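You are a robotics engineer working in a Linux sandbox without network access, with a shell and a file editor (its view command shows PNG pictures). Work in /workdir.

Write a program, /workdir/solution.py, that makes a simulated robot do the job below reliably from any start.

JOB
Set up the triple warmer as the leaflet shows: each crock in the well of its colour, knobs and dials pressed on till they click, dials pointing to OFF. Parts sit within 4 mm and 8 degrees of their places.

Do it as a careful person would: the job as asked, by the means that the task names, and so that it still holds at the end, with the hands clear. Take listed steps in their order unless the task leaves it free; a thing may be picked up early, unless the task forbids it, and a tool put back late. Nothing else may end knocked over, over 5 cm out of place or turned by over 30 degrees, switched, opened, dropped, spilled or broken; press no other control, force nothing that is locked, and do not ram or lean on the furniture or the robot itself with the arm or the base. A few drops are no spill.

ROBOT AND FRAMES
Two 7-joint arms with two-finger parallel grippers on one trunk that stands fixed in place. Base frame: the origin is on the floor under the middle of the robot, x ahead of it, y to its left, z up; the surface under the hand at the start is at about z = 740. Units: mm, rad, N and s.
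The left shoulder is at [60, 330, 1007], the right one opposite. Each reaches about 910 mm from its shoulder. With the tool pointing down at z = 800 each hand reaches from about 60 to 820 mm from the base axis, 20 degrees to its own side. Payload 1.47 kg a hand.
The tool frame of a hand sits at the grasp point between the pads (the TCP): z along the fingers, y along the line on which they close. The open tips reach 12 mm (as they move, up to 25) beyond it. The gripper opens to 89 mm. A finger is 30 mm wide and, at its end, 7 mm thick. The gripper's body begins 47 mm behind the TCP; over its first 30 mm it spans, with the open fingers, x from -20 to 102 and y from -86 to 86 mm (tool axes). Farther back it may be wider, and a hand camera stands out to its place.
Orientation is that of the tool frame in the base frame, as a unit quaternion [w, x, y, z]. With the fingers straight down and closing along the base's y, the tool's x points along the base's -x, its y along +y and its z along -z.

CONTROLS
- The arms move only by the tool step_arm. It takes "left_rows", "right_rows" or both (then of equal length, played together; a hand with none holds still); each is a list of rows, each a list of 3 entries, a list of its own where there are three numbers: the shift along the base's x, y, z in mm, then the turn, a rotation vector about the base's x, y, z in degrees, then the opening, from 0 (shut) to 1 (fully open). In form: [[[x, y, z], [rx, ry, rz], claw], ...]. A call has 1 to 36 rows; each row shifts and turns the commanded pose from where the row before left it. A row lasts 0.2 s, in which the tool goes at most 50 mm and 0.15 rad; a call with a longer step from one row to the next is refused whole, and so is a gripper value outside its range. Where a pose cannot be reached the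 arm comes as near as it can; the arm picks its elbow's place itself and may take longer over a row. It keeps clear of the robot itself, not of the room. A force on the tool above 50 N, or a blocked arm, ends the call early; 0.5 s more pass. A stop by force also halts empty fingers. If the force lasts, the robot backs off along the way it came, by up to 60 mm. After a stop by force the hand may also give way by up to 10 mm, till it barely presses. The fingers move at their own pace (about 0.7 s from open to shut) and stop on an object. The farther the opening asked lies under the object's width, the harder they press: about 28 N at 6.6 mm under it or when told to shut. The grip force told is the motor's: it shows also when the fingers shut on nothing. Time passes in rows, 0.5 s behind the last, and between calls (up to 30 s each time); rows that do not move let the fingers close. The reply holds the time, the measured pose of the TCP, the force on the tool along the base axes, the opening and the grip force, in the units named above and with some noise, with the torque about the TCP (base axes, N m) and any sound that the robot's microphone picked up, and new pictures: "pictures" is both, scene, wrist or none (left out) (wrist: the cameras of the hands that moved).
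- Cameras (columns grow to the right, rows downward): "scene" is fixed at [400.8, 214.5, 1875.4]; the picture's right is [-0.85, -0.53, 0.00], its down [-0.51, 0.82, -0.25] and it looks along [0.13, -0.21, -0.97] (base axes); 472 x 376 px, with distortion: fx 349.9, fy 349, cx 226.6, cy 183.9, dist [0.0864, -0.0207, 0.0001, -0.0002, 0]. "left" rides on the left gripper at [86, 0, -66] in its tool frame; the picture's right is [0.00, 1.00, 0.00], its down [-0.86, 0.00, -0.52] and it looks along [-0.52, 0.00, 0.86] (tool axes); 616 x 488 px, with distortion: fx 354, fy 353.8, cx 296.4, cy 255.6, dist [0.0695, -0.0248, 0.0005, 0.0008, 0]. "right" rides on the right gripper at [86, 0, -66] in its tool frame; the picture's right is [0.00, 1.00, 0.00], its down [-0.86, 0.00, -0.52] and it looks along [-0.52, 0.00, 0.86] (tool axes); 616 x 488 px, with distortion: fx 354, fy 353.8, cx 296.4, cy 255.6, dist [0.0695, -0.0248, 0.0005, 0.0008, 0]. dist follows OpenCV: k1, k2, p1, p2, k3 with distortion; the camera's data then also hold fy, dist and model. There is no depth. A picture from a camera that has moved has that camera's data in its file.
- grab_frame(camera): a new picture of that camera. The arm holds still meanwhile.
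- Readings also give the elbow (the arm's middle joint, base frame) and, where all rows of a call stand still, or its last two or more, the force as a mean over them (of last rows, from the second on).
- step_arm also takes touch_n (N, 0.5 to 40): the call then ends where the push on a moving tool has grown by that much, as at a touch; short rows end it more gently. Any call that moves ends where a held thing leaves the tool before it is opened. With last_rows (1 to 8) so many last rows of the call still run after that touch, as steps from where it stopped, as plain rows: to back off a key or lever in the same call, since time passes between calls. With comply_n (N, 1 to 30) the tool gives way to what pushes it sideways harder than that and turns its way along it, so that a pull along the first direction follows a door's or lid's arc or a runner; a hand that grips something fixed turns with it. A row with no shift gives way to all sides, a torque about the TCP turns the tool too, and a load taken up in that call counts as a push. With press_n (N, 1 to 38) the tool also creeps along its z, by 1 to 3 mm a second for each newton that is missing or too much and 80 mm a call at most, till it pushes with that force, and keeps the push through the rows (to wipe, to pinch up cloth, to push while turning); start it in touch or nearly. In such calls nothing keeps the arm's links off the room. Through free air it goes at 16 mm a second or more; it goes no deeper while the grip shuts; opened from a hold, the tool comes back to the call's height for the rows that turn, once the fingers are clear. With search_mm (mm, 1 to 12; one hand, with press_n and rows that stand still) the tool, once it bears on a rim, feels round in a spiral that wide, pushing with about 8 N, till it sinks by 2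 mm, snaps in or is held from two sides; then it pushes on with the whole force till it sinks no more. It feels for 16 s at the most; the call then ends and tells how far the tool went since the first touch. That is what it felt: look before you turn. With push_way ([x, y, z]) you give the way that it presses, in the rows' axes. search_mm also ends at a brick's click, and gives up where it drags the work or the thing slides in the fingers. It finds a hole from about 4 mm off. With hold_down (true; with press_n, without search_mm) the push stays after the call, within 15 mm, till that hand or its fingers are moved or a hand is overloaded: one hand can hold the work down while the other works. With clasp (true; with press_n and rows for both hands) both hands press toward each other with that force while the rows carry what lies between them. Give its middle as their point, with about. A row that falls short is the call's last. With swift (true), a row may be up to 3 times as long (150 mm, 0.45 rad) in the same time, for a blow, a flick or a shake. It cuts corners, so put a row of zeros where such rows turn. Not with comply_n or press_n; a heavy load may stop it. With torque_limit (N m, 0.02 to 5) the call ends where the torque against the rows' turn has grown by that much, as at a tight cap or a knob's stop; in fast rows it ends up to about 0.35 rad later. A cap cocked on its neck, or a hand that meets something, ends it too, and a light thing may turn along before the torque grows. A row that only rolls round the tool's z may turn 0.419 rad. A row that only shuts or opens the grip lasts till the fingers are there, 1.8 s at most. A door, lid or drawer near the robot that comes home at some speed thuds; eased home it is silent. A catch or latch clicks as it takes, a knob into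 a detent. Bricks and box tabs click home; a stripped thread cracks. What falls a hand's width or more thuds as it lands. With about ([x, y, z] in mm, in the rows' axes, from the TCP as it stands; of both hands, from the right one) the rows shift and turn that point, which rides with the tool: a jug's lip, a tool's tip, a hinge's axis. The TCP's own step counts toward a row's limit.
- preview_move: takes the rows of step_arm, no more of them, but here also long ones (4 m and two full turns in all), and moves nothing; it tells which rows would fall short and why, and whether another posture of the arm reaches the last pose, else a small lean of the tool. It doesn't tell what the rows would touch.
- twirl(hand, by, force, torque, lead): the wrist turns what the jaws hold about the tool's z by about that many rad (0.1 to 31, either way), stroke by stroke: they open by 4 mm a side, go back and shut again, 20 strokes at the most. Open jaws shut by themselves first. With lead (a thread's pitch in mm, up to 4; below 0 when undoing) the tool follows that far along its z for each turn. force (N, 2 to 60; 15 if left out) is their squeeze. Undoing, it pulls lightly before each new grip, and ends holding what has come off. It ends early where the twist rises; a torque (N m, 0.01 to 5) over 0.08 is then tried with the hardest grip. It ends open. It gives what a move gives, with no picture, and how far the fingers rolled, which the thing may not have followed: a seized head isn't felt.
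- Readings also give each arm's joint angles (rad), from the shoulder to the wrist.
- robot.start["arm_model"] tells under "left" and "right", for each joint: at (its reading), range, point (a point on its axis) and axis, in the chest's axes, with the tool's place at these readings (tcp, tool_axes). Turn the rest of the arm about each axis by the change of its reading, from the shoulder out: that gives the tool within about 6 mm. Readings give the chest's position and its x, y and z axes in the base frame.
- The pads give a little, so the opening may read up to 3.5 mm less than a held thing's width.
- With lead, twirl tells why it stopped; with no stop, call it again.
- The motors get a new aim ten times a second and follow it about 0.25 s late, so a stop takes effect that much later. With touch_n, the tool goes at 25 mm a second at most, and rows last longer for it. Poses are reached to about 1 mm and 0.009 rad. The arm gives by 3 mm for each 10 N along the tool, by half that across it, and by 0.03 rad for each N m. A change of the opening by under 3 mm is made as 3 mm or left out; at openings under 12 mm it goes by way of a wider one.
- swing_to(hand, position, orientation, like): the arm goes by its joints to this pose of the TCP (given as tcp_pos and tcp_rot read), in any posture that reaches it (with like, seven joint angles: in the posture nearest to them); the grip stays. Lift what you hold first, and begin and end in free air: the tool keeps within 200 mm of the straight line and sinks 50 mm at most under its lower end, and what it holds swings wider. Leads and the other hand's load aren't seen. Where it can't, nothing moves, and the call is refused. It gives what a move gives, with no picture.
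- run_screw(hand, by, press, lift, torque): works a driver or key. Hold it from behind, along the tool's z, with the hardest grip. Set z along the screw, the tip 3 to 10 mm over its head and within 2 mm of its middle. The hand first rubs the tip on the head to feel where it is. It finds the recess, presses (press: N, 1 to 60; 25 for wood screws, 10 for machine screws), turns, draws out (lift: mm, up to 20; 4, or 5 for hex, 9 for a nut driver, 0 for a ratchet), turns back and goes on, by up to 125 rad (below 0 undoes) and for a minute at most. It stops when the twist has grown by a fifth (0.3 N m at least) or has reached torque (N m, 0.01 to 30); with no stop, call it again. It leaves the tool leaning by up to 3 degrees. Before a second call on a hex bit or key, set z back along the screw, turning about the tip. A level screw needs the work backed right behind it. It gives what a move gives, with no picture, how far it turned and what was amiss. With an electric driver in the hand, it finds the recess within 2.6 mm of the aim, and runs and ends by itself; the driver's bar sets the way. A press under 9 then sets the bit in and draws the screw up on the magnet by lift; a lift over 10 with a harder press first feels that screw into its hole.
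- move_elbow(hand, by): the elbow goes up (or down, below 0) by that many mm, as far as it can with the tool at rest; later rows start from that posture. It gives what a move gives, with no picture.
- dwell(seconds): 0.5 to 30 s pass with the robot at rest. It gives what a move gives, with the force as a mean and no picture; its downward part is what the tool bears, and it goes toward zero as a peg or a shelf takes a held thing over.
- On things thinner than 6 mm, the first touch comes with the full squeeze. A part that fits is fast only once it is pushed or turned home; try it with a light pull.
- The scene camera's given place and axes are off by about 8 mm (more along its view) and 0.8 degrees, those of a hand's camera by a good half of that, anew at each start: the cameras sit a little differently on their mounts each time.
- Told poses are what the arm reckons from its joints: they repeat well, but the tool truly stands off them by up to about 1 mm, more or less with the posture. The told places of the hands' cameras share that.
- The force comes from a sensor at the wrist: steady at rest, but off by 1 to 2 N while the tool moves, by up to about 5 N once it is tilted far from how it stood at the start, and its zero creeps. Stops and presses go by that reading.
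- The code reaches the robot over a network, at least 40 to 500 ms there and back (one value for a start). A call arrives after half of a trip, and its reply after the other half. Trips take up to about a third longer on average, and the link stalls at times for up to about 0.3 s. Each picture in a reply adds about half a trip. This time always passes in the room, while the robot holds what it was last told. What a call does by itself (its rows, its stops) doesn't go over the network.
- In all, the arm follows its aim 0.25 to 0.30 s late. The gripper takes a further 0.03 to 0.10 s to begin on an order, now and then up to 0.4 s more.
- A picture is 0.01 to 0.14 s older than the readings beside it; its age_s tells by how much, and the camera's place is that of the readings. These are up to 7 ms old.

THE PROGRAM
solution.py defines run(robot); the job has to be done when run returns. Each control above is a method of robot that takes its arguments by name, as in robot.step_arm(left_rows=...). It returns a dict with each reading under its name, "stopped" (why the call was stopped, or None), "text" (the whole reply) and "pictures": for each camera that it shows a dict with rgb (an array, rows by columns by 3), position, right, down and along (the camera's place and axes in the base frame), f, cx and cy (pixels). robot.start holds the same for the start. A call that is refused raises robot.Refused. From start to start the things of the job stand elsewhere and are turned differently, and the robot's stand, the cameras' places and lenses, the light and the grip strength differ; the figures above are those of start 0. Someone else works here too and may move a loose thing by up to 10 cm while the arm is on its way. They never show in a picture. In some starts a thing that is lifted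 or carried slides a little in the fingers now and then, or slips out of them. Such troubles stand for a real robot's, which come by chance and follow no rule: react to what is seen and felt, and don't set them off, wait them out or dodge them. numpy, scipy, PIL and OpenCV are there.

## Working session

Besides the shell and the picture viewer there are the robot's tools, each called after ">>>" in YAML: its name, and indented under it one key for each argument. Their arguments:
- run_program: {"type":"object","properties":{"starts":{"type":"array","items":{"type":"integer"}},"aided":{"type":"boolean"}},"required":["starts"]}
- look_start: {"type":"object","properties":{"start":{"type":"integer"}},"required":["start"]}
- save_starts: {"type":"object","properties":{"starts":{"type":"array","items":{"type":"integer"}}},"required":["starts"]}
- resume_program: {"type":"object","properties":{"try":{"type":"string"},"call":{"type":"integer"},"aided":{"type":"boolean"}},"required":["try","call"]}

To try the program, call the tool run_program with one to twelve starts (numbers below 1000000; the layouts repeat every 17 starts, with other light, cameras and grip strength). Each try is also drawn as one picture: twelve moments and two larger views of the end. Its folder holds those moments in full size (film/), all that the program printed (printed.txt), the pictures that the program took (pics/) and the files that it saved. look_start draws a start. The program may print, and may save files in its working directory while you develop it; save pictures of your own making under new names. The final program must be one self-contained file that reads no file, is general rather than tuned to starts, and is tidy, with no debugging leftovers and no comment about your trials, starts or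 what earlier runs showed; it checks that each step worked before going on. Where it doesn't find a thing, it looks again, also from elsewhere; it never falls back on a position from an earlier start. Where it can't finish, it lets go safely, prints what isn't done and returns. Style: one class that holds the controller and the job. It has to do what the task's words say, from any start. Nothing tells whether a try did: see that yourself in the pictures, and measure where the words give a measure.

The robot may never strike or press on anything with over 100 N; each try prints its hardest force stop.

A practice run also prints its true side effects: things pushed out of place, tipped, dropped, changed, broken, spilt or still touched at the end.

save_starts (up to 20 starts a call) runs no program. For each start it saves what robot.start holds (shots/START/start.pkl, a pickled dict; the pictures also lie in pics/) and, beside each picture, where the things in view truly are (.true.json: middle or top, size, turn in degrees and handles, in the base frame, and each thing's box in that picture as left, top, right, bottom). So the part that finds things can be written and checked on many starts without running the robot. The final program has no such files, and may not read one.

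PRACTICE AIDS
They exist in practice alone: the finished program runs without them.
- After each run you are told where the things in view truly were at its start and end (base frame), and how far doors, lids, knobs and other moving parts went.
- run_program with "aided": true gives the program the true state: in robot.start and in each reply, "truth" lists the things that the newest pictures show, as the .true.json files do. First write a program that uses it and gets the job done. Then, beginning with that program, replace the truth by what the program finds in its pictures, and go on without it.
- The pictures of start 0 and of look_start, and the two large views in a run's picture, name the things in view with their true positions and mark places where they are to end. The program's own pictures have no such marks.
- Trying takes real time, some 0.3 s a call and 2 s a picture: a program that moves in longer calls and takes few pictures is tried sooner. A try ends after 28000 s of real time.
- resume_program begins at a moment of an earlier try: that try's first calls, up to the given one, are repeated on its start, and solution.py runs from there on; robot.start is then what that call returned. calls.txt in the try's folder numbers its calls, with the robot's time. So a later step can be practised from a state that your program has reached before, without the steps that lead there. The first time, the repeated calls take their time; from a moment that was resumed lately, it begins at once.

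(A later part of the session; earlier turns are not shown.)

View /workdir/dev/sheet_scene1.jpg

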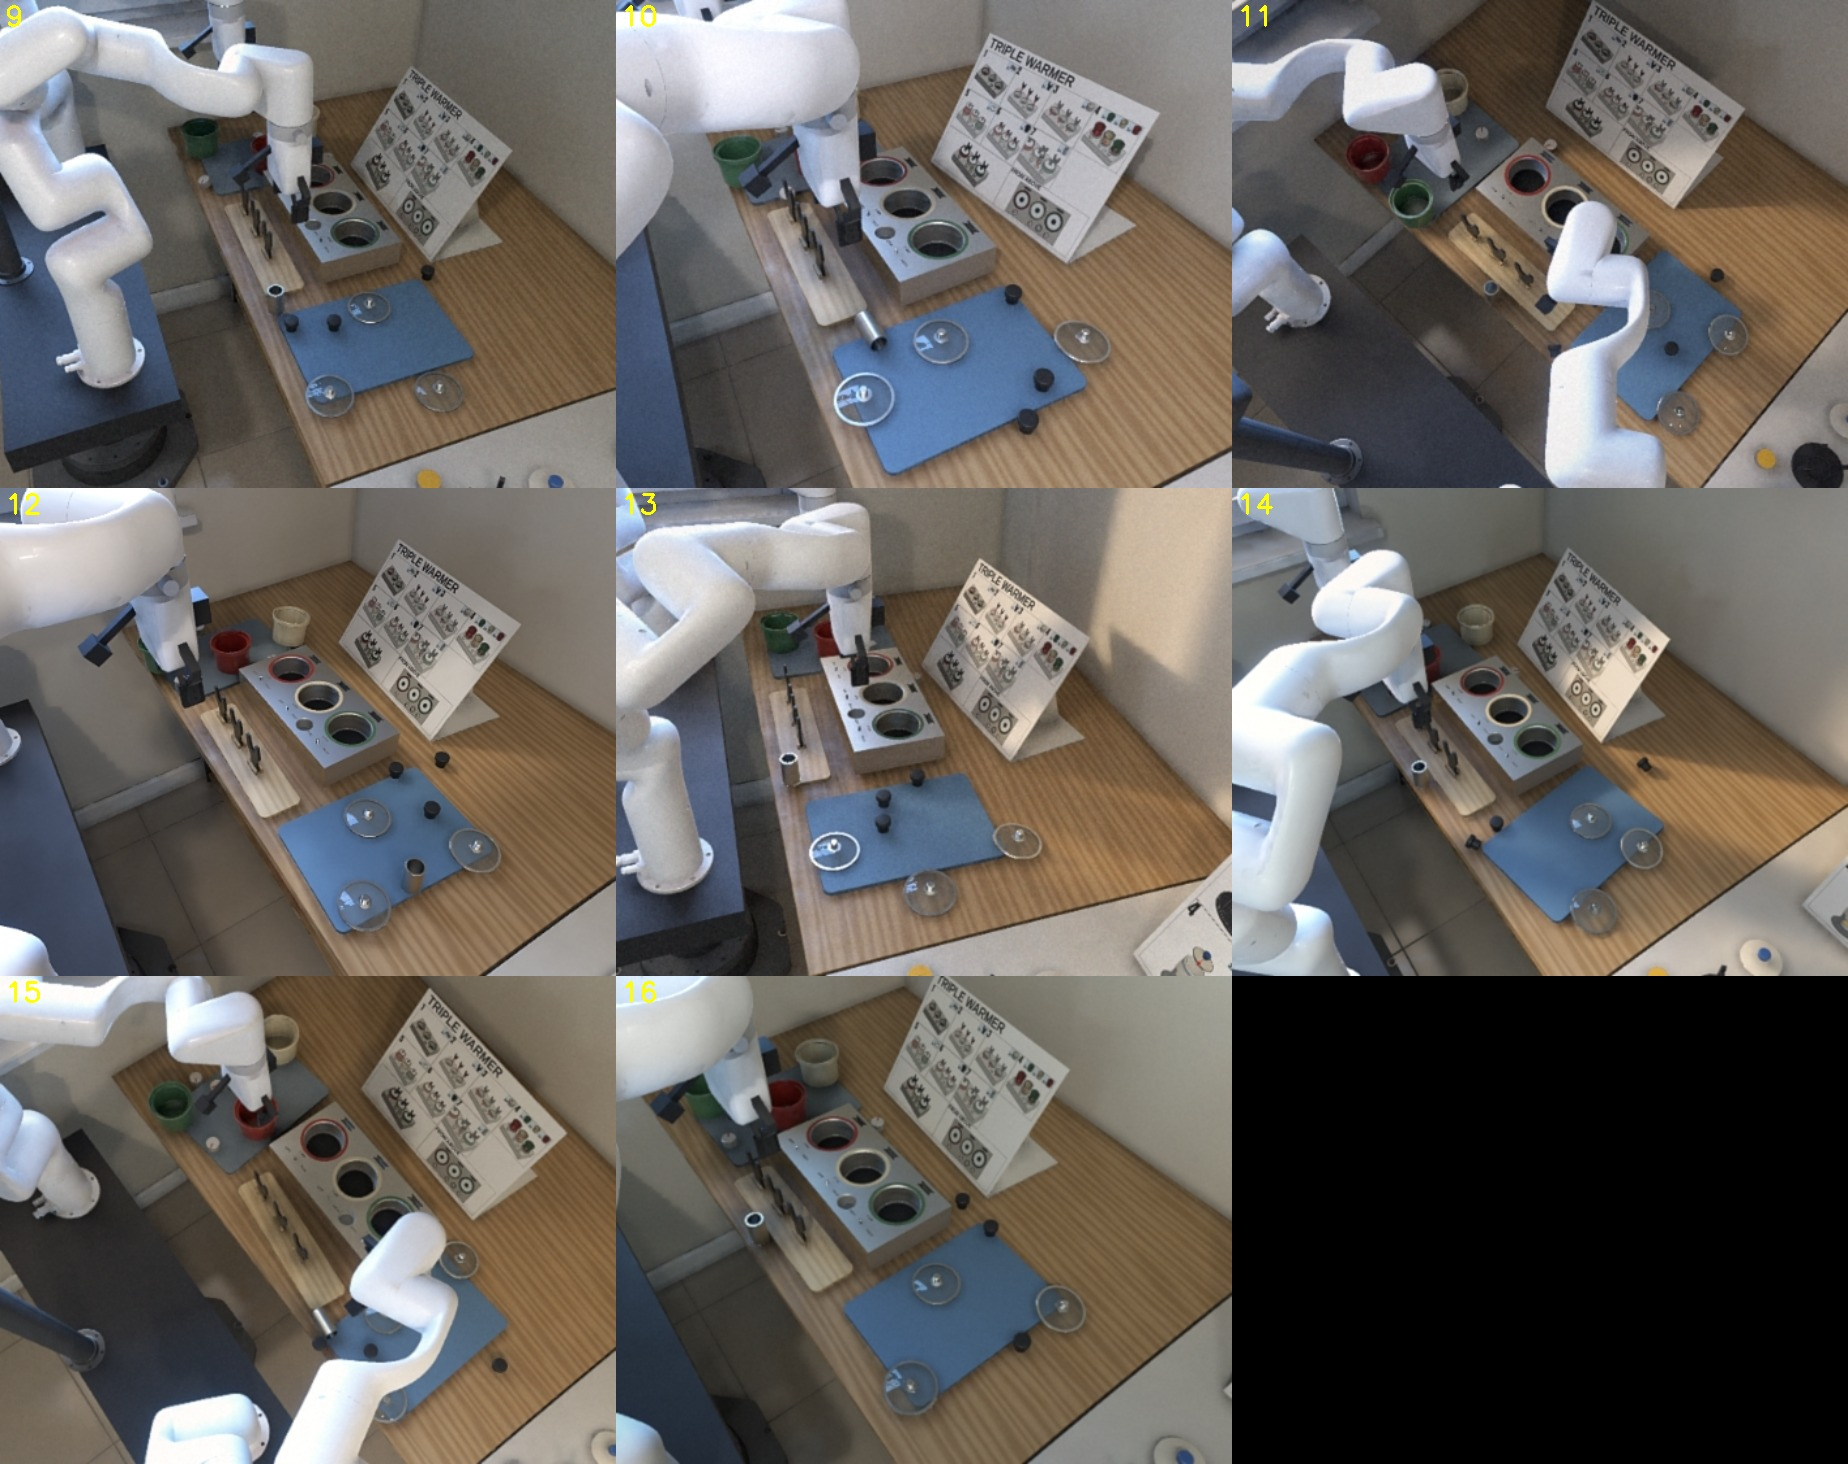

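```bash
cd /workdir; cat > dev/base.py <<'E'
import numpy as np, cv2, pickle, os
from scipy.spatial.transform import Rotation as Rot
def quat2R(q): return Rot.from_quat([q[1],q[2],q[3],q[0]]).as_matrix()
def R2quat(R):
    q=Rot.from_matrix(R).as_quat(); return [float(q[3]),float(q[0]),float(q[1]),float(q[2])]
DOWN=np.diag([-1.,1,-1])
def Rz(d): return Rot.from_euler('z',d,degrees=True).as_matrix()
def Ry(d): return Rot.from_euler('y',d,degrees=True).as_matrix()
def Rx(d): return Rot.from_euler('x',d,degrees=True).as_matrix()
CAMP=np.array([86.,0,-66]); CAMA=np.array([-0.517,0,0.856])
class X:
    def __init__(s,robot):
        s.r=robot; s.last=dict(robot.start); s.op={h:s.last[h+'_opening']/89 for h in('left','right')}; s.n=0
        s.op={h:min(1,v) for h,v in s.op.items()}
    def pose(s,h): return np.array(s.last[h+'_tcp_pos']),quat2R(s.last[h+'_tcp_rot'])
    def step(s,h,rows,**k):
        r=s.r.step_arm(**{h+'_rows':rows},**k); s.last.update(r); s.op[h]=rows[-1][2]
        if r['stopped']: print('STOP',r['stopped'])
        return r
    def move(s,h,p,R,op=None,v=45,**k):
        p0,R0=s.pose(h); d=np.array(p,float)-p0; w=Rot.from_matrix(R@R0.T).as_rotvec()
        n=int(max(1,np.ceil(np.linalg.norm(d)/v),np.ceil(np.linalg.norm(w)/.14)))
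        op=s.op[h] if op is None else op
        rows=[[(d/n).tolist(),np.degrees(w/n).tolist(),op]]*n
        for i in range(0,n,36):
            r=s.step(h,rows[i:i+36],**k)
            if r['stopped']: break
        p1,R1=s.pose(h)
        print('move',h,np.round(p,1),'err',np.round(p1-p,1),np.round(np.degrees(Rot.from_matrix(R1@R.T).as_rotvec()),2),'F',r[h+'_contact_force'],'t',r['time_s'])
        return r
    def snap(s,h,name):
        r=s.r.grab_frame(camera=h); s.last.update(r)
        pic=dict(r['pictures'][h]); pic['truth']=r.get('truth'); 
        if h!='scene': pic['tcp']=s.pose(h); pic['q']=s.last[h+'_joint angles']; pic['opening']=s.last[h+'_opening']
        pickle.dump(pic,open(f'{name}.pkl','wb')); return pic
    def look(s,h,target,dist,R,name):
        cam=np.array(target)-dist*(R@CAMA); s.move(h,cam-R@CAMP,R); return s.snap(h,name)
E
cat > dev/e1.py <<'E'
def run(robot):
    x=X(robot); print(os.getcwd(), [a for a in dir(robot) if a[0]!='_'])
    print(robot.start['truth'])
    x.move('right',[372,-330,1095],DOWN)
    R=Ry(-20)@DOWN
    x.look('left',[720,0,880],330,R,'leaf0')
    for i,(y,z,xx) in enumerate([(110,940,770),(0,940,770),(-110,940,770),(110,850,700),(0,850,700),(-110,850,700)]):
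        x.look('left',[xx,y,z],230,R,f'leaf{i+1}')
    x.move('left',[450,0,1050],DOWN)
    for i,y in enumerate([-120,-8,110]):
        x.look('left',[505,y,820],190,DOWN,f'w{i}')
    R=Ry(25)@DOWN
    for i,y in enumerate([110,-8,-120]):
        x.look('left',[505,y,820],190,R,f'wv{i}')
    x.look('left',[335,32,800],190,DOWN,f'rest')
    print(x.last['text'])
E
cat dev/base.py dev/e1.py > solution.py
```

```text
(no output)
```

>>> run_program:
  starts: [1]
  aided: true

```text
start 1: the program ran to its end; ended at 30 s after 30 calls; force stops 0; side effects: none; picture: runs/003_start1/film.png
truly, at the start (base frame, mm): triple warmer middle [505.0, -8.0, 780.0], turned -90.0 degrees; small red crock middle [454.0, 270.0, 787.0], turned -91.0 degrees; small lid middle [395.0, -455.0, 763.0], turned -44.0 degrees; lid rest middle [335.0, 117.0, 792.0], turned -90.0 degrees; small cream crock middle [601.0, 409.0, 787.0], turned -170.0 degrees; small lid middle [491.0, -277.0, 764.0], turned -85.0 degrees; lid rest middle [335.0, 32.0, 792.0], turned -90.0 degrees; small green crock middle [317.0, 351.0, 787.0], turned 26.0 degrees; small lid middle [606.0, -387.0, 764.0], turned -113.0 degrees; lid rest middle [335.0, -53.0, 792.0], turned -90.0 degrees; spoon cup middle [368.0, -132.0, 781.0], turned 38.0 degrees; lid knob middle [378.0, -298.0, 763.0], turned 71.0 degrees; grey dial middle [310.0, 240.0, 759.0], turned -62.0 degrees; lid knob middle [555.0, -482.0, 753.0], turned 146.0 degrees; grey dial middle [381.0, 472.0, 749.0], turned 144.0 degrees; lid knob middle [380.0, -246.0, 763.0], turned -40.0 degrees
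truly, at the end (base frame, mm): triple warmer middle [505.0, -8.0, 780.0], turned -90.0 degrees; small red crock middle [454.0, 270.0, 787.0], turned -91.0 degrees; small lid middle [395.0, -455.0, 763.0], turned -44.0 degrees; lid rest middle [335.0, 117.0, 792.0], turned -90.0 degrees; small cream crock middle [601.0, 409.0, 787.0], turned -170.0 degrees; small lid middle [491.0, -277.0, 764.0], turned -85.0 degrees; lid rest middle [335.0, 32.0, 792.0], turned -90.0 degrees; small lid middle [606.0, -387.0, 764.0], turned -113.0 degrees; lid rest middle [335.0, -53.0, 792.0], turned -90.0 degrees; spoon cup middle [368.0, -132.0, 781.0], turned 38.0 degrees; lid knob middle [378.0, -298.0, 763.0], turned 71.0 degrees; grey dial middle [310.0, 240.0, 759.0], turned -62.0 degrees; lid knob middle [555.0, -482.0, 753.0], turned 146.0 degrees; lid knob middle [380.0, -246.0, 763.0], turned -40.0 degrees; grey dial middle [541.0, 293.0, 759.0], turned 11.0 degrees; slotted board middle [335.0, -8.0, 751.0], turned -90.0 degrees
 'centre': [335.0, -53.0, 792.0], 'size': [54.0, 6.0, 85.0], 'yaw': -90.0, 'tilt': 0, 'foot_top_z': [750.0, 835.0]}, {'name': 'spoon cup', 'centre': [368.0, -132.0, 781.0], 'size': [34.0, 34.0, 62.0], 'yaw': 38.0, 'tilt': 0, 'foot_top_z': [750.0, 812.0]}, {'name': 'lid knob', 'centre': [378.0, -298.0, 763.0], 'size': [30.0, 30.0, 27.0], 'yaw': 71.0, 'tilt': 0, 'foot_top_z': [750.0, 777.0]}, {'name': 'grey dial', 'centre': [310.0, 240.0, 759.0], 'size': [31.0, 31.0, 18.0], 'yaw': -62.0, 'tilt': 0, 'foot_top_z': [750.0, 768.0]}, {'name': 'lid knob', 'centre': [555.0, -482.0, 753.0], 'size': [30.0, 30.0, 27.0], 'yaw': 146.0, 'tilt': 0, 'foot_top_z': [740.0, 767.0]}, {'name': 'grey dial', 'centre': [381.0, 472.0, 749.0], 'size': [31.0, 31.0, 18.0],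 'yaw': 144.0, 'tilt': 0, 'foot_top_z': [740.0, 758.0]}, {'name': 'lid knob', 'centre': [380.0, -246.0, 763.0], 'size': [30.0, 30.0, 27.0], 'yaw': -40.0, 'tilt': 0, 'foot_top_z': [750.0, 777.0]}]
move right [ 372 -330 1095] err [-0.5 -0.6 -0.1] [0.23 0.   0.11] F [-0.4, 0.0, -0.1] t 1.6
move left [ 566.5    0.  1054.5] err [-0.3 -0.5  0.8] [ 0.11 -0.04  0.02] F [-0.4, 0.4, 0.3] t 3.4
move left [ 694.3  110.  1051.7] err [-0.2  0.2 -1.6] [0.11 0.08 0.02] F [0.2, 0.2, -0.2] t 5.1
move left [ 694.3    0.  1051.7] err [0.5 0.4 2.1] [-0.13 -0.04  0.09] F [-0.1, -0.2, 0.0] t 7.2
move left [ 694.3 -110.  1051.7] err [-0.4 56.5  0.2] [-0.23 -0.04 -0.04] F [0.4, 0.1, -0.2] t 8.3
move left [624.3 110.  961.7] err [-0.  -0.9 -0.6] [-0.11  0.08 -0.02] F [-0.1, 0.0, 0.2] t 11.2
move left [624.3   0.  961.7] err [ 0.1  0.3 -0.4] [-0.02  0.08  0.11] F [0.0, 0.2, 0.2] t 12.5
move left [ 624.3 -110.   961.7] err [ 0.1  0.6 -0.2] [0.09 0.08 0.13] F [0.1, 0.2, 0.0] t 13.9
move left [ 450    0 1050] err [-1.3 -0.2 -0.6] [-0.11 -0.46 -0.11] F [-0.2, 0.0, 0.1] t 16.4
move left [ 492.8 -120.   916.6] err [1.4 0.6 1.6] [ 0.23  0.   -0.23] F [-0.2, 0.2, 0.0] t 18.8
move left [492.8  -8.  916.6] err [-0.3 -2.  -1.3] [-0.23  0.11  0.23] F [-0.3, 0.1, 0.1] t 20.9
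move left [492.8 110.  916.6] err [-0.8  1.   0.2] [ 0.23  0.   -0.11] F [-0.2, -0.2, 0.0] t 22.9
move left [534.8 110.  912.8] err [0.1 0.1 0.4] [-0.05 -0.04 -0.22] F [-0.3, 0.1, 0.0] t 24.6
move left [534.8  -8.  912.8] err [ 0.2 -0.2 -0.5] [ 0.02 -0.04  0.11] F [-0.2, 0.1, 0.0] t 25.9
move left [ 534.8 -120.   912.8] err [ 0.  54.2  0. ] [-0.06 -0.04  0.25] F [-0.5, 0.0, 0.0] t 27.3
move left [322.8  32.  896.6] err [0.1 1.5 0.4] [-0.11  0.   -0.34] F [-0.5, -0.3, 0.1] t 29.6
taken
```

```bash
cd /workdir; ls -R runs/003_start1 | head -70; head -c 600 runs/003_start1/printed.txt; cat runs/003_start1/calls.txt | head
```

```text
runs/003_start1:
calls.txt
film
film.png
leaf0.pkl
leaf1.pkl
leaf2.pkl
leaf3.pkl
leaf4.pkl
leaf5.pkl
leaf6.pkl
pics
printed.txt
rest.pkl
solution.py
w0.pkl
w1.pkl
w2.pkl
wv0.pkl
wv1.pkl
wv2.pkl

runs/003_start1/film:
00_0s.png
01_5s.png
02_5s.png
03_11s.png
04_11s.png
05_16s.png
06_16s.png
07_23s.png
08_23s.png
09_30s.png
10_30s.png
11_30s.png

runs/003_start1/pics:
000_left.json
000_left.png
000_right.json
000_right.png
000_scene.json
000_scene.png
003_left.json
003_left.png
006_left.json
006_left.png
008_left.json
008_left.png
010_left.json
010_left.png
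013_left.json
013_left.png
015_left.json
015_left.png
017_left.json
017_left.png
021_left.json
021_left.png
023_left.json
023_left.png
026_left.json
026_left.png
028_left.json
028_left.png
030_left.json
030_left.png
032_left.json
032_left.png
035_left.json
/workdir/runs/003_start1 ['Refused', 'start']
[{'name': 'triple warmer', 'centre': [505.0, -8.0, 780.0], 'size': [370.0, 190.0, 80.0], 'yaw': -90.0, 'tilt': 0, 'foot_top_z': [740.0, 820.0]}, {'name': 'small red crock', 'centre': [454.0, 270.0, 787.0], 'size': [102.0, 102.0, 75.0], 'yaw': -91.0, 'tilt': 0, 'foot_top_z': [750.0, 825.0]}, {'name': 'small lid', 'centre': [395.0, -455.0, 763.0], 'size': [89.0, 89.0, 28.0], 'yaw': -44.0, 'tilt': 12, 'foot_top_z': [736.0, 789.0]}, {'name': 'lid rest', 'centre': [335.0, 117.0, 792.0], 'size': [54.0, 6.0, 85.0], 'yaw': -90.0, 'tilt': 0, 'foot_top_z': [1 1.6 s step_arm
2 3.4 s step_arm
3 3.5 s grab_frame
4 5.1 s step_arm
5 5.2 s grab_frame
6 7.2 s step_arm
7 7.3 s grab_frame
8 8.3 s step_arm
9 8.4 s grab_frame
10 11.2 s step_arm
```

```bash
cd /workdir; cat > dev/show.py <<'E'
import sys,pickle,cv2,numpy as np
def load(f):
    if f.endswith('.pkl'): return pickle.load(open(f,'rb'))['rgb'][:,:,::-1]
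    return cv2.imread(f)
out=sys.argv[1]; cols=int(sys.argv[2]); sc=float(sys.argv[3]); ims=[]
for f in sys.argv[4:]:
    im=cv2.resize(load(f)[::-1,::-1].copy(),None,fx=sc,fy=sc,interpolation=cv2.INTER_CUBIC)
    cv2.putText(im,f.split('/')[-1][:-4],(5,20),0,0.6,(0,255,255),2); ims.append(im)
h=max(i.shape[0] for i in ims); w=max(i.shape[1] for i in ims)
ims=[cv2.copyMakeBorder(i,0,h-i.shape[0],0,w-i.shape[1],0) for i in ims]
while len(ims)%cols: ims.append(ims[0]*0)
cv2.imwrite(out,np.vstack([np.hstack(ims[i:i+cols]) for i in range(0,len(ims),cols)]),[1,92])
E
R=runs/003_start1; python3 dev/show.py dev/a.jpg 2 1.5 $R/leaf{0,1,3,5}.pkl;  python3 dev/show.py dev/b.jpg 3 1 $R/w{0,1,2}.pkl $R/wv{0,1}.pkl $R/rest.pkl
```

```text
(no output)
```

View /workdir/dev/a.jpg

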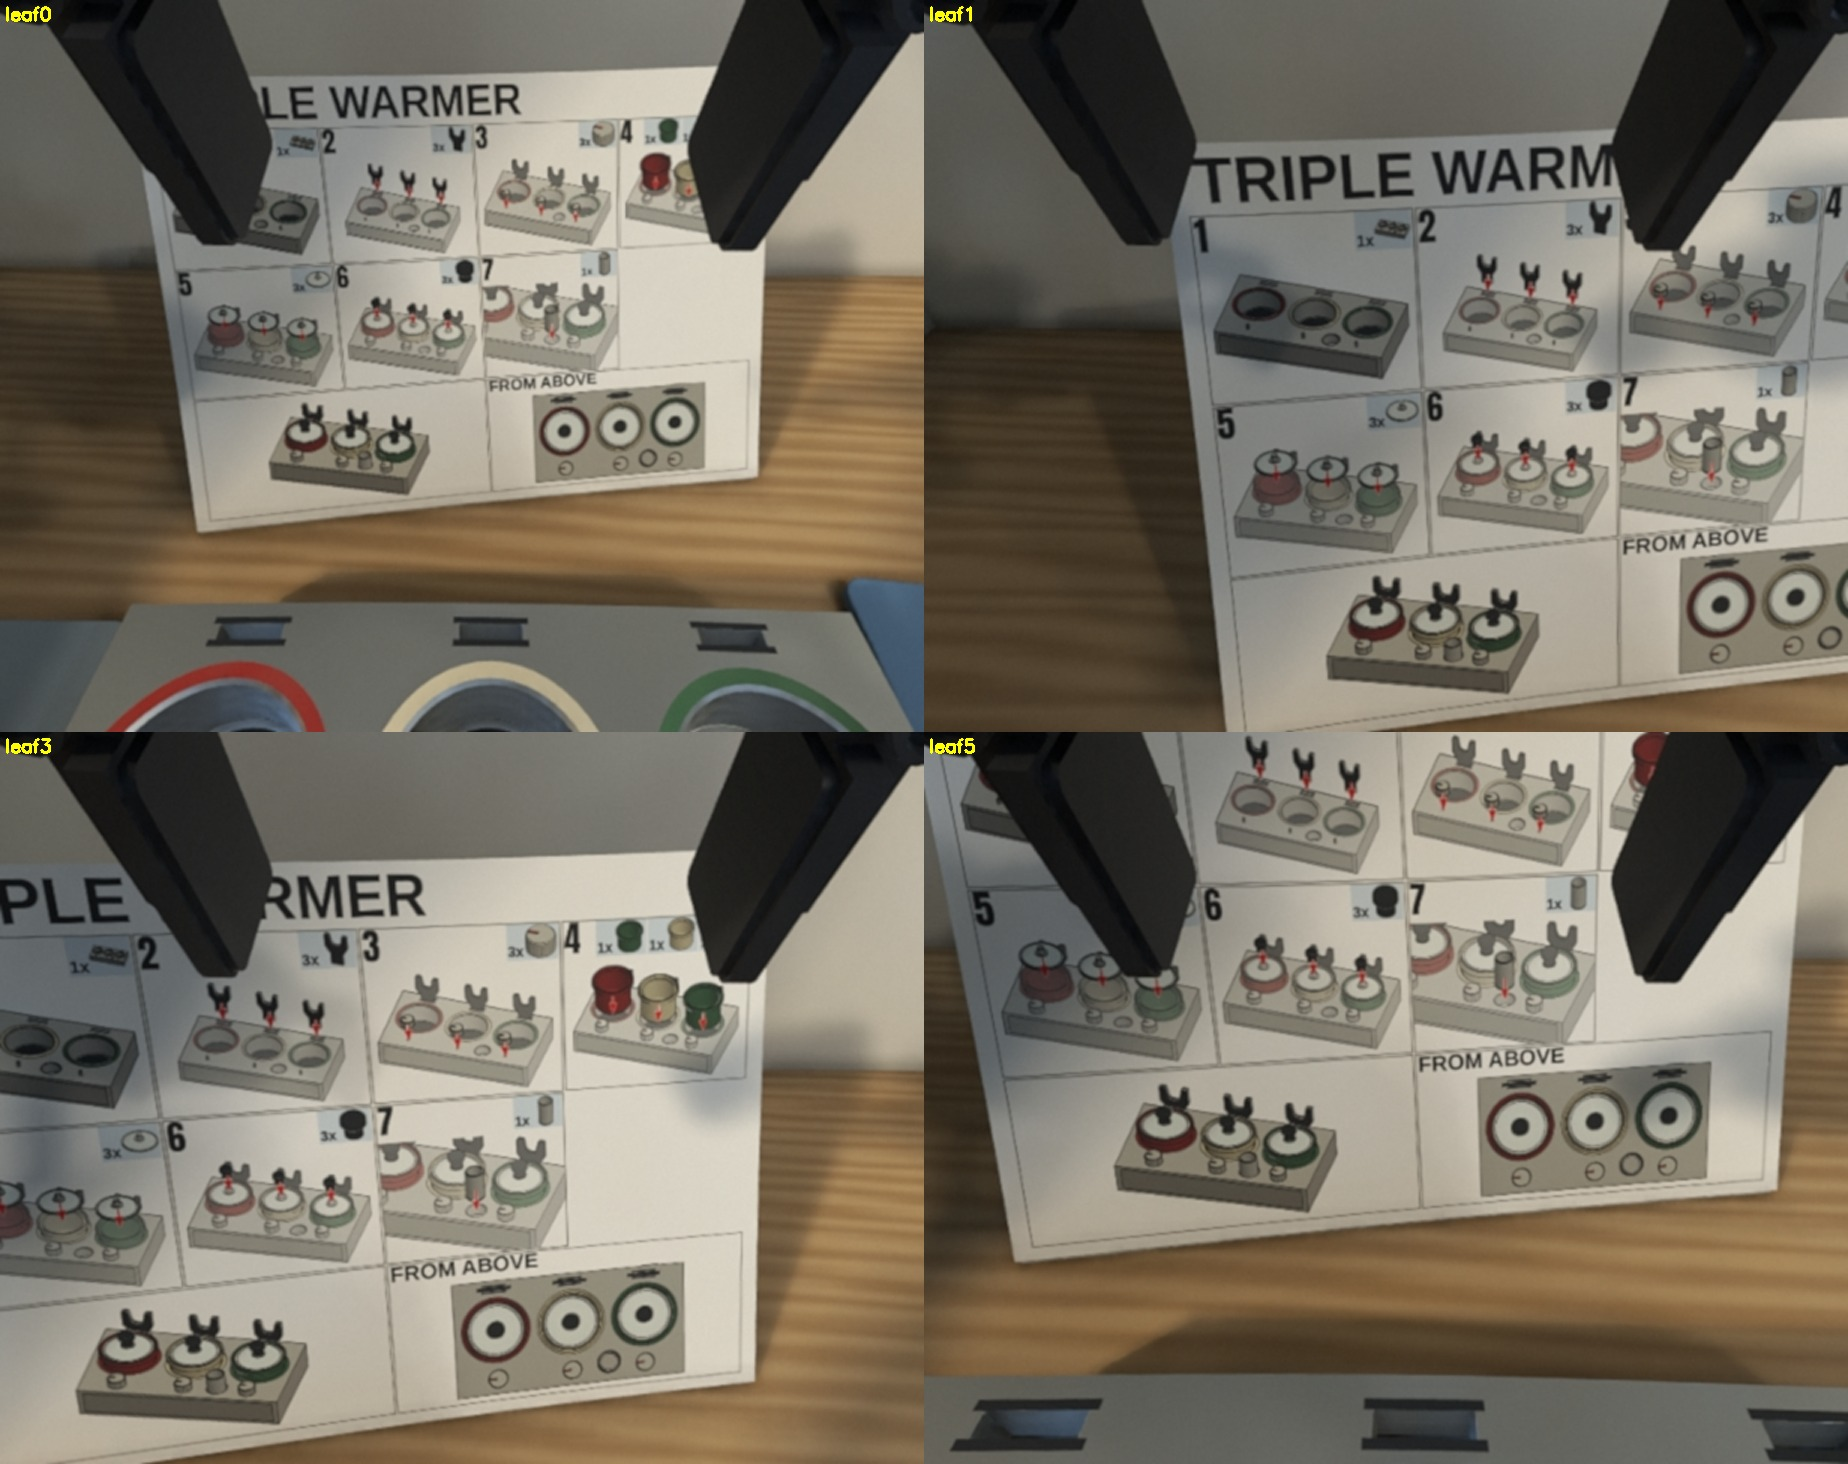

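View /workdir/dev/b.jpg

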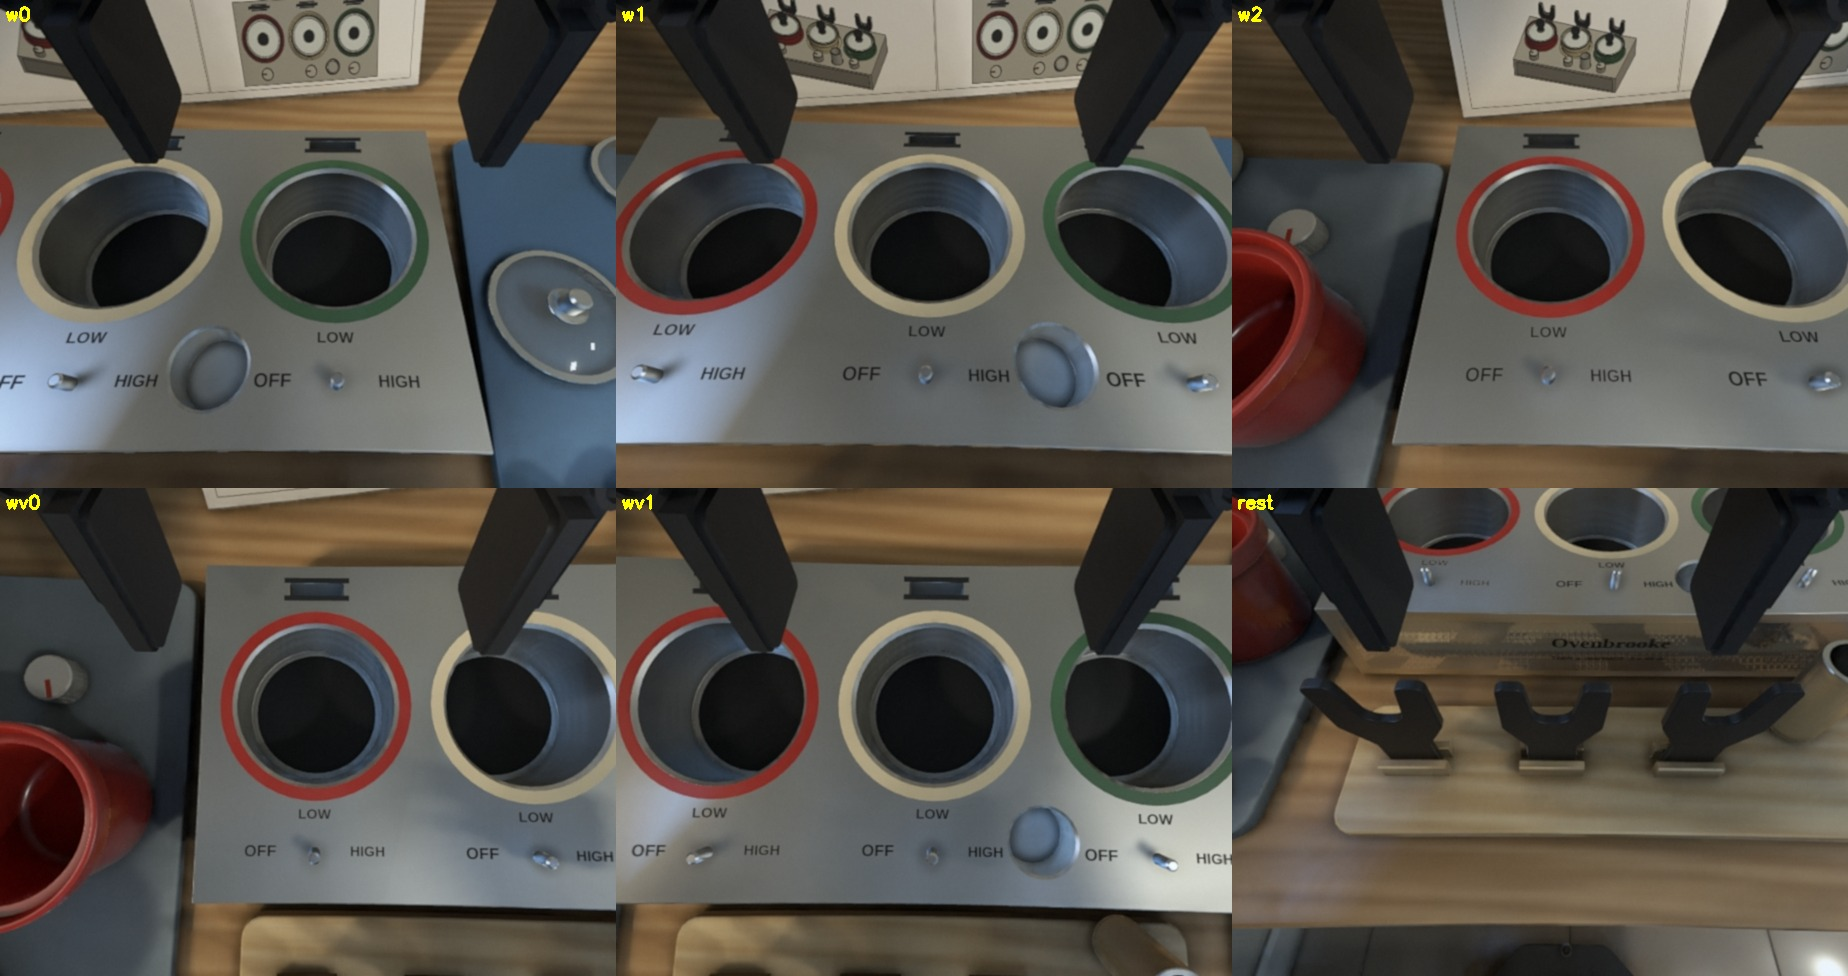

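View /workdir/runs/003_start1/film.png

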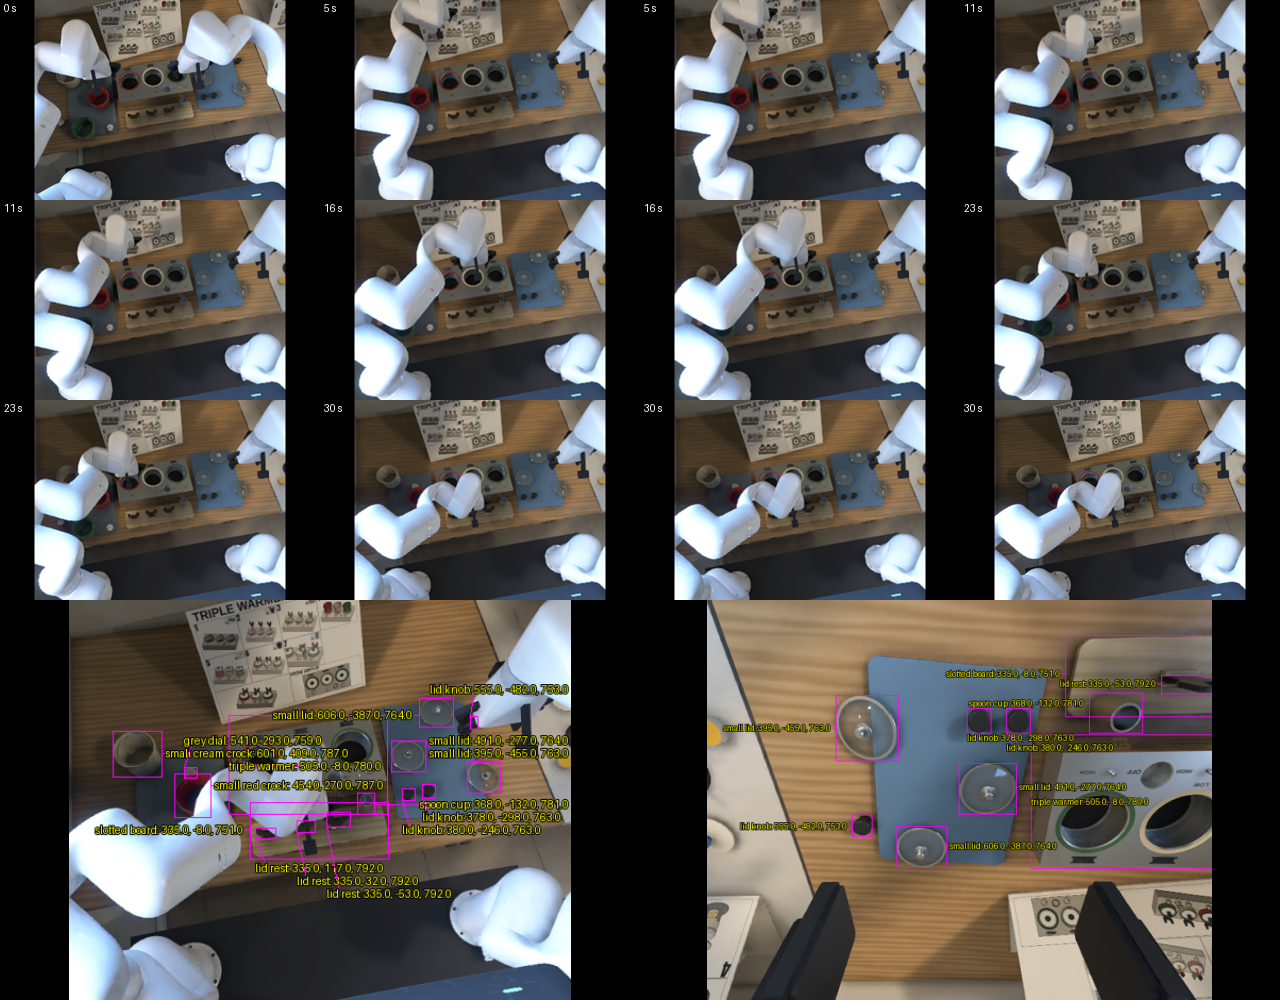

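```bash
cd /workdir; python3 -c "
from PIL import Image
import glob
for f in sorted(glob.glob('runs/003_start1/film/*'))[:2]: print(f, Image.open(f).size)
print(Image.open('runs/003_start1/film.png').size)
import pickle
for s in range(17):
    d=pickle.load(open(f'shots/{s}/start.pkl','rb'))
    p=d['pictures']
    print(s,[ (c,p[c]['rgb'].shape[:2],p[c]['f'],p[c]['cx'],p[c]['cy']) for c in ('left','right')], p['left']['dist'][:2], d['left_tcp_pos'],d['right_tcp_pos'],d['left_tcp_rot'],d['right_tcp_rot'],d['chest position'],d['left_opening'])
"
```

```text
runs/003_start1/film/00_0s.png (640, 400)
runs/003_start1/film/01_5s.png (640, 400)
(1280, 1000)
0 [('left', (488, 616), 354.0, 296.4, 255.6), ('right', (488, 616), 354.0, 296.4, 255.6)] [ 0.0695 -0.0248] [373.7, 117.2, 1067.4] [485.2, -338.7, 1042.4] [0.0, -0.001, 1.0, 0.0] [0.0, 0.0, 1.0, 0.0] [-0.1, 0.1, 1007.0] 89.0
1 [('left', (488, 616), 354.0, 296.4, 255.6), ('right', (488, 616), 354.0, 296.4, 255.6)] [ 0.0695 -0.0248] [413.7, 207.2, 1083.1] [372.4, -121.2, 1095.6] [0.0, 0.0, 1.0, 0.0] [0.0, -0.001, 1.0, 0.0] [0.1, 0.0, 1007.1] 88.7
2 [('left', (488, 616), 354.0, 296.4, 255.6), ('right', (488, 616), 354.0, 296.4, 255.6)] [ 0.0695 -0.0248] [438.2, 149.1, 1055.7] [399.1, -233.7, 1090.9] [0.0, 0.0, 1.0, 0.0] [0.0, -0.001, 1.0, 0.0] [-0.0, -0.1, 1007.1] 88.8
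3 [('left', (488, 616), 354.0, 296.4, 255.6), ('right', (488, 616), 354.0, 296.4, 255.6)] [ 0.0695 -0.0248] [442.1, 137.2, 1032.5] [375.8, -269.3, 1086.1] [0.0, -0.001, 1.0, 0.0] [-0.001, -0.001, 1.0, -0.001] [-0.0, -0.1, 1006.9] 88.8
4 [('left', (488, 616), 354.0, 296.4, 255.6), ('right', (488, 616), 354.0, 296.4, 255.6)] [ 0.0695 -0.0248] [479.8, 417.7, 1007.8] [454.7, -85.5, 1016.0] [-0.001, -0.002, 1.0, 0.0] [0.0, -0.002, 1.0, 0.0] [0.0, 0.1, 1007.0] 88.7
5 [('left', (488, 616), 354.0, 296.4, 255.6), ('right', (488, 616), 354.0, 296.4, 255.6)] [ 0.0695 -0.0248] [336.9, 199.3, 1113.9] [444.6, -129.1, 1061.8] [0.0, 0.0, 1.0, 0.0] [0.0, 0.001, 1.0, 0.0] [0.0, 0.1, 1007.0] 88.8
6 [('left', (488, 616), 354.0, 296.4, 255.6), ('right', (488, 616), 354.0, 296.4, 255.6)] [ 0.0695 -0.0248] [370.1, 127.6, 1081.0] [416.3, -200.5, 1075.8] [0.0, -0.001, 1.0, 0.0] [0.0, -0.001, 1.0, 0.002] [0.0, 0.0, 1007.1] 88.9
7 [('left', (488, 616), 354.0, 296.4, 255.6), ('right', (488, 616), 354.0, 296.4, 255.6)] [ 0.0695 -0.0248] [378.8, 100.3, 1079.0] [371.2, -275.6, 1103.9] [0.0, -0.001, 1.0, 0.0] [0.0, -0.001, 1.0, 0.001] [-0.0, 0.1, 1006.8] 88.8
8 [('left', (488, 616), 354.0, 296.4, 255.6), ('right', (488, 616), 354.0, 296.4, 255.6)] [ 0.0695 -0.0248] [399.2, 235.0, 1049.5] [383.2, -82.8, 1107.0] [0.001, -0.001, 1.0, 0.001] [0.001, 0.0, 1.0, -0.001] [-0.0, 0.0, 1007.0] 88.8
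9 [('left', (488, 616), 354.0, 296.4, 255.6), ('right', (488, 616), 354.0, 296.4, 255.6)] [ 0.0695 -0.0248] [448.5, 114.1, 1058.1] [431.1, -316.2, 1020.2] [0.0, 0.0, 1.0, 0.0] [0.001, 0.003, 1.0, -0.003] [0.2, -0.0, 1007.1] 88.7
10 [('left', (488, 616), 354.0, 296.4, 255.6), ('right', (488, 616), 354.0, 296.4, 255.6)] [ 0.0695 -0.0248] [359.8, 155.0, 1108.0] [427.9, -175.9, 1012.4] [0.0, -0.001, 1.0, 0.0] [0.0, -0.002, 1.0, -0.002] [-0.1, 0.0, 1007.3] 88.7
11 [('left', (488, 616), 354.0, 296.4, 255.6), ('right', (488, 616), 354.0, 296.4, 255.6)] [ 0.0695 -0.0248] [417.3, 199.4, 1063.5] [439.4, -144.8, 1033.2] [0.0, -0.001, 1.0, 0.0] [0.0, -0.001, 1.0, 0.0] [-0.1, -0.0, 1007.0] 88.7
12 [('left', (488, 616), 354.0, 296.4, 255.6), ('right', (488, 616), 354.0, 296.4, 255.6)] [ 0.0695 -0.0248] [341.4, 192.0, 1108.6] [376.7, -105.9, 1110.7] [0.0, 0.0, 1.0, 0.0] [0.001, 0.0, 1.0, 0.0] [-0.1, -0.3, 1007.0] 88.9
13 [('left', (488, 616), 354.0, 296.4, 255.6), ('right', (488, 616), 354.0, 296.4, 255.6)] [ 0.0695 -0.0248] [433.3, 161.5, 1026.2] [417.4, -199.8, 1015.0] [0.0, 0.0, 1.0, 0.0] [0.0, -0.001, 1.0, 0.0] [0.1, 0.0, 1006.9] 88.9
14 [('left', (488, 616), 354.0, 296.4, 255.6), ('right', (488, 616), 354.0, 296.4, 255.6)] [ 0.0695 -0.0248] [401.3, 231.6, 1089.1] [379.4, -97.3, 1111.5] [0.001, 0.0, 1.0, 0.0] [0.001, 0.0, 1.0, 0.0] [0.1, -0.1, 1007.0] 88.7
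15 [('left', (488, 616), 354.0, 296.4, 255.6), ('right', (488, 616), 354.0, 296.4, 255.6)] [ 0.0695 -0.0248] [443.5, 131.1, 1039.3] [429.6, -316.6, 1035.0] [0.0, 0.0, 1.0, 0.0] [0.0, 0.0, 1.0, 0.0] [0.0, -0.1, 1006.9] 88.8
16 [('left', (488, 616), 354.0, 296.4, 255.6), ('right', (488, 616), 354.0, 296.4, 255.6)] [ 0.0695 -0.0248] [374.5, 272.2, 1094.7] [388.2, -51.2, 1097.0] [0.0, -0.001, 1.0, 0.0] [0.0, 0.0, 1.0, 0.0] [-0.1, 0.0, 1006.9] 88.8
```

```bash
cd /workdir; cat > dev/e2.py <<'E'
def run(robot):
    x=X(robot)
    x.move('left',[372,330,1095],DOWN)
    x.move('right',[372,-330,1095],DOWN)
    for name,t in [('lid',[457,-387,765]),('knob',[545,-516,763]),('knobup',[447,-612,753]),('lidt',[650,-469,760])]:
        x.look('right',t,150,Ry(25)@DOWN,name+'_top')
        x.look('right',t,150,DOWN,name+'_30')
        x.look('right',t,190,Ry(-25)@DOWN,name+'_55')
        x.move('right',x.pose('right')[0]+[0,0,60],DOWN)
    x.look('right',[267,-344,771],200,Ry(25)@DOWN,'cup_top')
    x.look('right',[267,-344,771],200,Rz(-60)@Ry(-10)@DOWN,'cup_40')
    x.move('right',[372,-330,1095],DOWN)
    x.look('right',[319,-161,792],200,Ry(25)@DOWN,'rest_top')
    x.look('right',[319,-161,792],200,DOWN,'rest_30')
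    x.look('right',[319,-161,792],200,Rz(70)@Ry(-10)@DOWN,'rest_side')
    x.move('right',[372,-130,1000],DOWN)
    x.look('right',[440,-224,825],125,Ry(10)@DOWN,'shaft_20')
    x.look('right',[440,-224,825],125,Ry(30)@DOWN,'shaft_0')
    x.look('right',[440,-224,825],145,Ry(-15)@DOWN,'shaft_45')
    x.look('right',[440,-224,825],145,Rz(70)@Ry(-15)@DOWN,'shaft_side')
    x.look('right',[583,-224,820],125,Ry(25)@DOWN,'slot_top')
    x.look('right',[583,-224,820],125,Ry(5)@DOWN,'slot_25')
    x.move('right',[372,-330,1095],DOWN)
    for name,t,d in [('dial',[523,373,749],150),('crock',[588,233,787],220),('crockt',[348,375,783],220)]:
        x.look('left',t,d,Ry(25)@DOWN,name+'_top')
        x.look('left',t,d+20,DOWN,name+'_30')
        x.look('left',t,d+80,Ry(-20)@DOWN,name+'_50')
        x.move('left',x.pose('left')[0]+[0,0,60],DOWN)
E
cat dev/base.py dev/e2.py > solution.py
```

```text
(no output)
```

>>> run_program:
  starts: [3]

```text
start 3: the program ran to its end; ended at 75 s after 76 calls; force stops 0; side effects: none; picture: runs/004_start3/film.png
truly, at the start (base frame, mm): triple warmer middle [503.0, -109.0, 780.0], turned -90.0 degrees; small red crock middle [314.0, 148.0, 787.0], turned -137.0 degrees; small lid middle [314.0, -456.0, 764.0], turned -178.0 degrees; lid rest middle [311.0, 9.0, 792.0], turned -88.0 degrees; small cream crock middle [588.0, 233.0, 787.0], turned 94.0 degrees; small lid middle [457.0, -387.0, 764.0], turned -90.0 degrees; lid rest middle [315.0, -76.0, 792.0], turned -88.0 degrees; small green crock middle [348.0, 375.0, 783.0], turned 14.0 degrees; small lid middle [650.0, -469.0, 760.0], turned 77.0 degrees; lid rest middle [319.0, -161.0, 792.0], turned -88.0 degrees; spoon cup middle [267.0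, -344.0, 771.0], turned -92.0 degrees; lid knob middle [266.0, -549.0, 753.0], turned 166.0 degrees; grey dial middle [523.0, 373.0, 749.0], turned -42.0 degrees; lid knob middle [447.0, -612.0, 753.0], turned -95.0 degrees; grey dial middle [596.0, 370.0, 749.0], turned -28.0 degrees; lid knob middle [545.0, -516.0, 763.0], turned -23.0 degrees
truly, at the end (base frame, mm): triple warmer middle [503.0, -109.0, 780.0], turned -90.0 degrees; small red crock middle [314.0, 148.0, 787.0], turned -137.0 degrees; small lid middle [314.0, -456.0, 764.0], turned -178.0 degrees; lid rest middle [311.0, 9.0, 792.0], turned -88.0 degrees; small cream crock middle [588.0, 233.0, 787.0], turned 94.0 degrees; small lid middle [457.0, -387.0, 764.0], turned -90.0 degrees; lid rest middle [315.0, -76.0, 792.0], turned -88.0 degrees; small green crock middle [348.0, 375.0, 783.0], turned 14.0 degrees; small lid middle [650.0, -469.0, 760.0], turned 77.0 degrees; lid rest middle [319.0, -161.0, 792.0], turned -88.0 degrees; spoon cup middle [267.0, -344.0, 771.0], turned -92.0 degrees; lid knob middle [266.0, -549.0, 753.0], turned 166.0 degrees; grey dial middle [523.0, 373.0, 749.0], turned -42.0 degrees; lid knob middle [447.0, -612.0, 753.0], turned -95.0 degrees; lid knob middle [545.0, -516.0, 763.0], turned -23.0 degrees; grey dial middle [540.0, 127.0, 759.0], turned 98.0 degrees
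ht [ 468.2 -224.   861.7] err [ 0.7 -0.5 -1.2] [ 0.23  0.21 -0.02] F [0.0, 0.2, -0.3] t 45.1
move right [ 479.  -224.   849.8] err [-0.3  0.6  0.8] [-0.02 -0.2   0.36] F [0.9, 1.0, -1.7] t 46.4
move right [ 435.6 -224.   884. ] err [-0.6 -0.4  0.4] [ 0.01 -0.17 -0.11] F [-0.2, 0.0, 0.5] t 48.4
move right [ 438.5 -228.1  884. ] err [-0.9  1.8  0.4] [ 0.04  0.21 -8.62] F [0.2, 0.6, 0.4] t 51.0
move right [ 619.7 -224.   848.1] err [-0.1  0.2  0.4] [ 0.06  0.54 -0.25] F [0.6, 0.6, -1.6] t 53.4
move right [ 607.9 -224.   859. ] err [-0.4 -0.1  0. ] [-0.34 -0.64  0.13] F [0.4, -0.5, -0.3] t 54.9
move right [ 372 -330 1095] err [ 0.6 -0.1 -0.3] [0.34 0.46 0.  ] F [0.0, 0.2, 0.1] t 57.3
STOP stopped in row 8 (left hand): the arm was blocked (upper arm on something outside); the commanded pose is now the measured one
move left [557. 373. 802.] err [-49.6  -9.7  81.6] [-0.1  -6.47  0.61] F [-0.3, -0.2, -0.3] t 59.6
move left [521.1 373.  828.5] err [-0.   0.5 -0.4] [0.11 0.   0.11] F [-0.1, -0.1, 0.2] t 61.0
move left [447.3 373.  860.7] err [ 0.6 -0.3 -0.3] [-0.13 -0.15  0.09] F [-0.2, -0.1, -0.1] t 62.3
move left [447.9 372.7 920.4] err [-0.8  0.2 -0.9] [-0.23  0.23  0.  ] F [-0.8, -0.2, -2.1] t 63.5
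STOP stopped in row 4 (left hand): the arm was blocked; the commanded pose is now the measured one
move left [614.6 233.  909.6] err [-83.3  75.2   9.3] [ -0.49 -12.83   0.46] F [-0.3, -0.3, -0.3] t 64.9
STOP stopped in row 2 (left hand): the arm was blocked; the commanded pose is now the measured one
move left [549.9 233.  926.4] err [-3.7 16.2 -1.6] [-0.34  2.64  0.34] F [-0.9, -0.6, 0.0] t 66.1
move left [457.8 233.  942.7] err [0.3 0.6 0.4] [-0.02 -0.04  0.11] F [0.0, 0.0, -0.2] t 67.4
move left [ 458.1  233.6 1003.1] err [0.3 0.7 0.2] [0.23 0.11 0.  ] F [0.0, 0.0, -0.2] t 68.6
move left [374.6 375.  905.6] err [-1.3 -0.4 -1. ] [-0.41  0.07 -0.26] F [0.0, -0.1, -0.1] t 70.2
STOP stopped in row 2 (left hand): the arm was blocked; the commanded pose is now the measured one
move left [309.9 375.  922.4] err [ 60.   -0.9 -16. ] [-0.23 23.43 -0.58] F [-0.4, 0.2, -0.4] t 72.0
STOP stopped in row 2 (left hand): the arm was blocked; the commanded pose is now the measured one
move left [217.8 375.  938.7] err [137.3  -1.5 -30.9] [ 0.28 39.92 -0.9 ] F [-0.3, 0.1, -0.2] t 73.8
STOP stopped in row 3 (left hand): the arm was blocked; the commanded pose is now the measured one
move left [355.1 373.5 967.8] err [ -0.6  -2.1 -45.9] [ 0.   15.4  -1.03] F [1.0, -3.4, -2.1] t 75.2
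```

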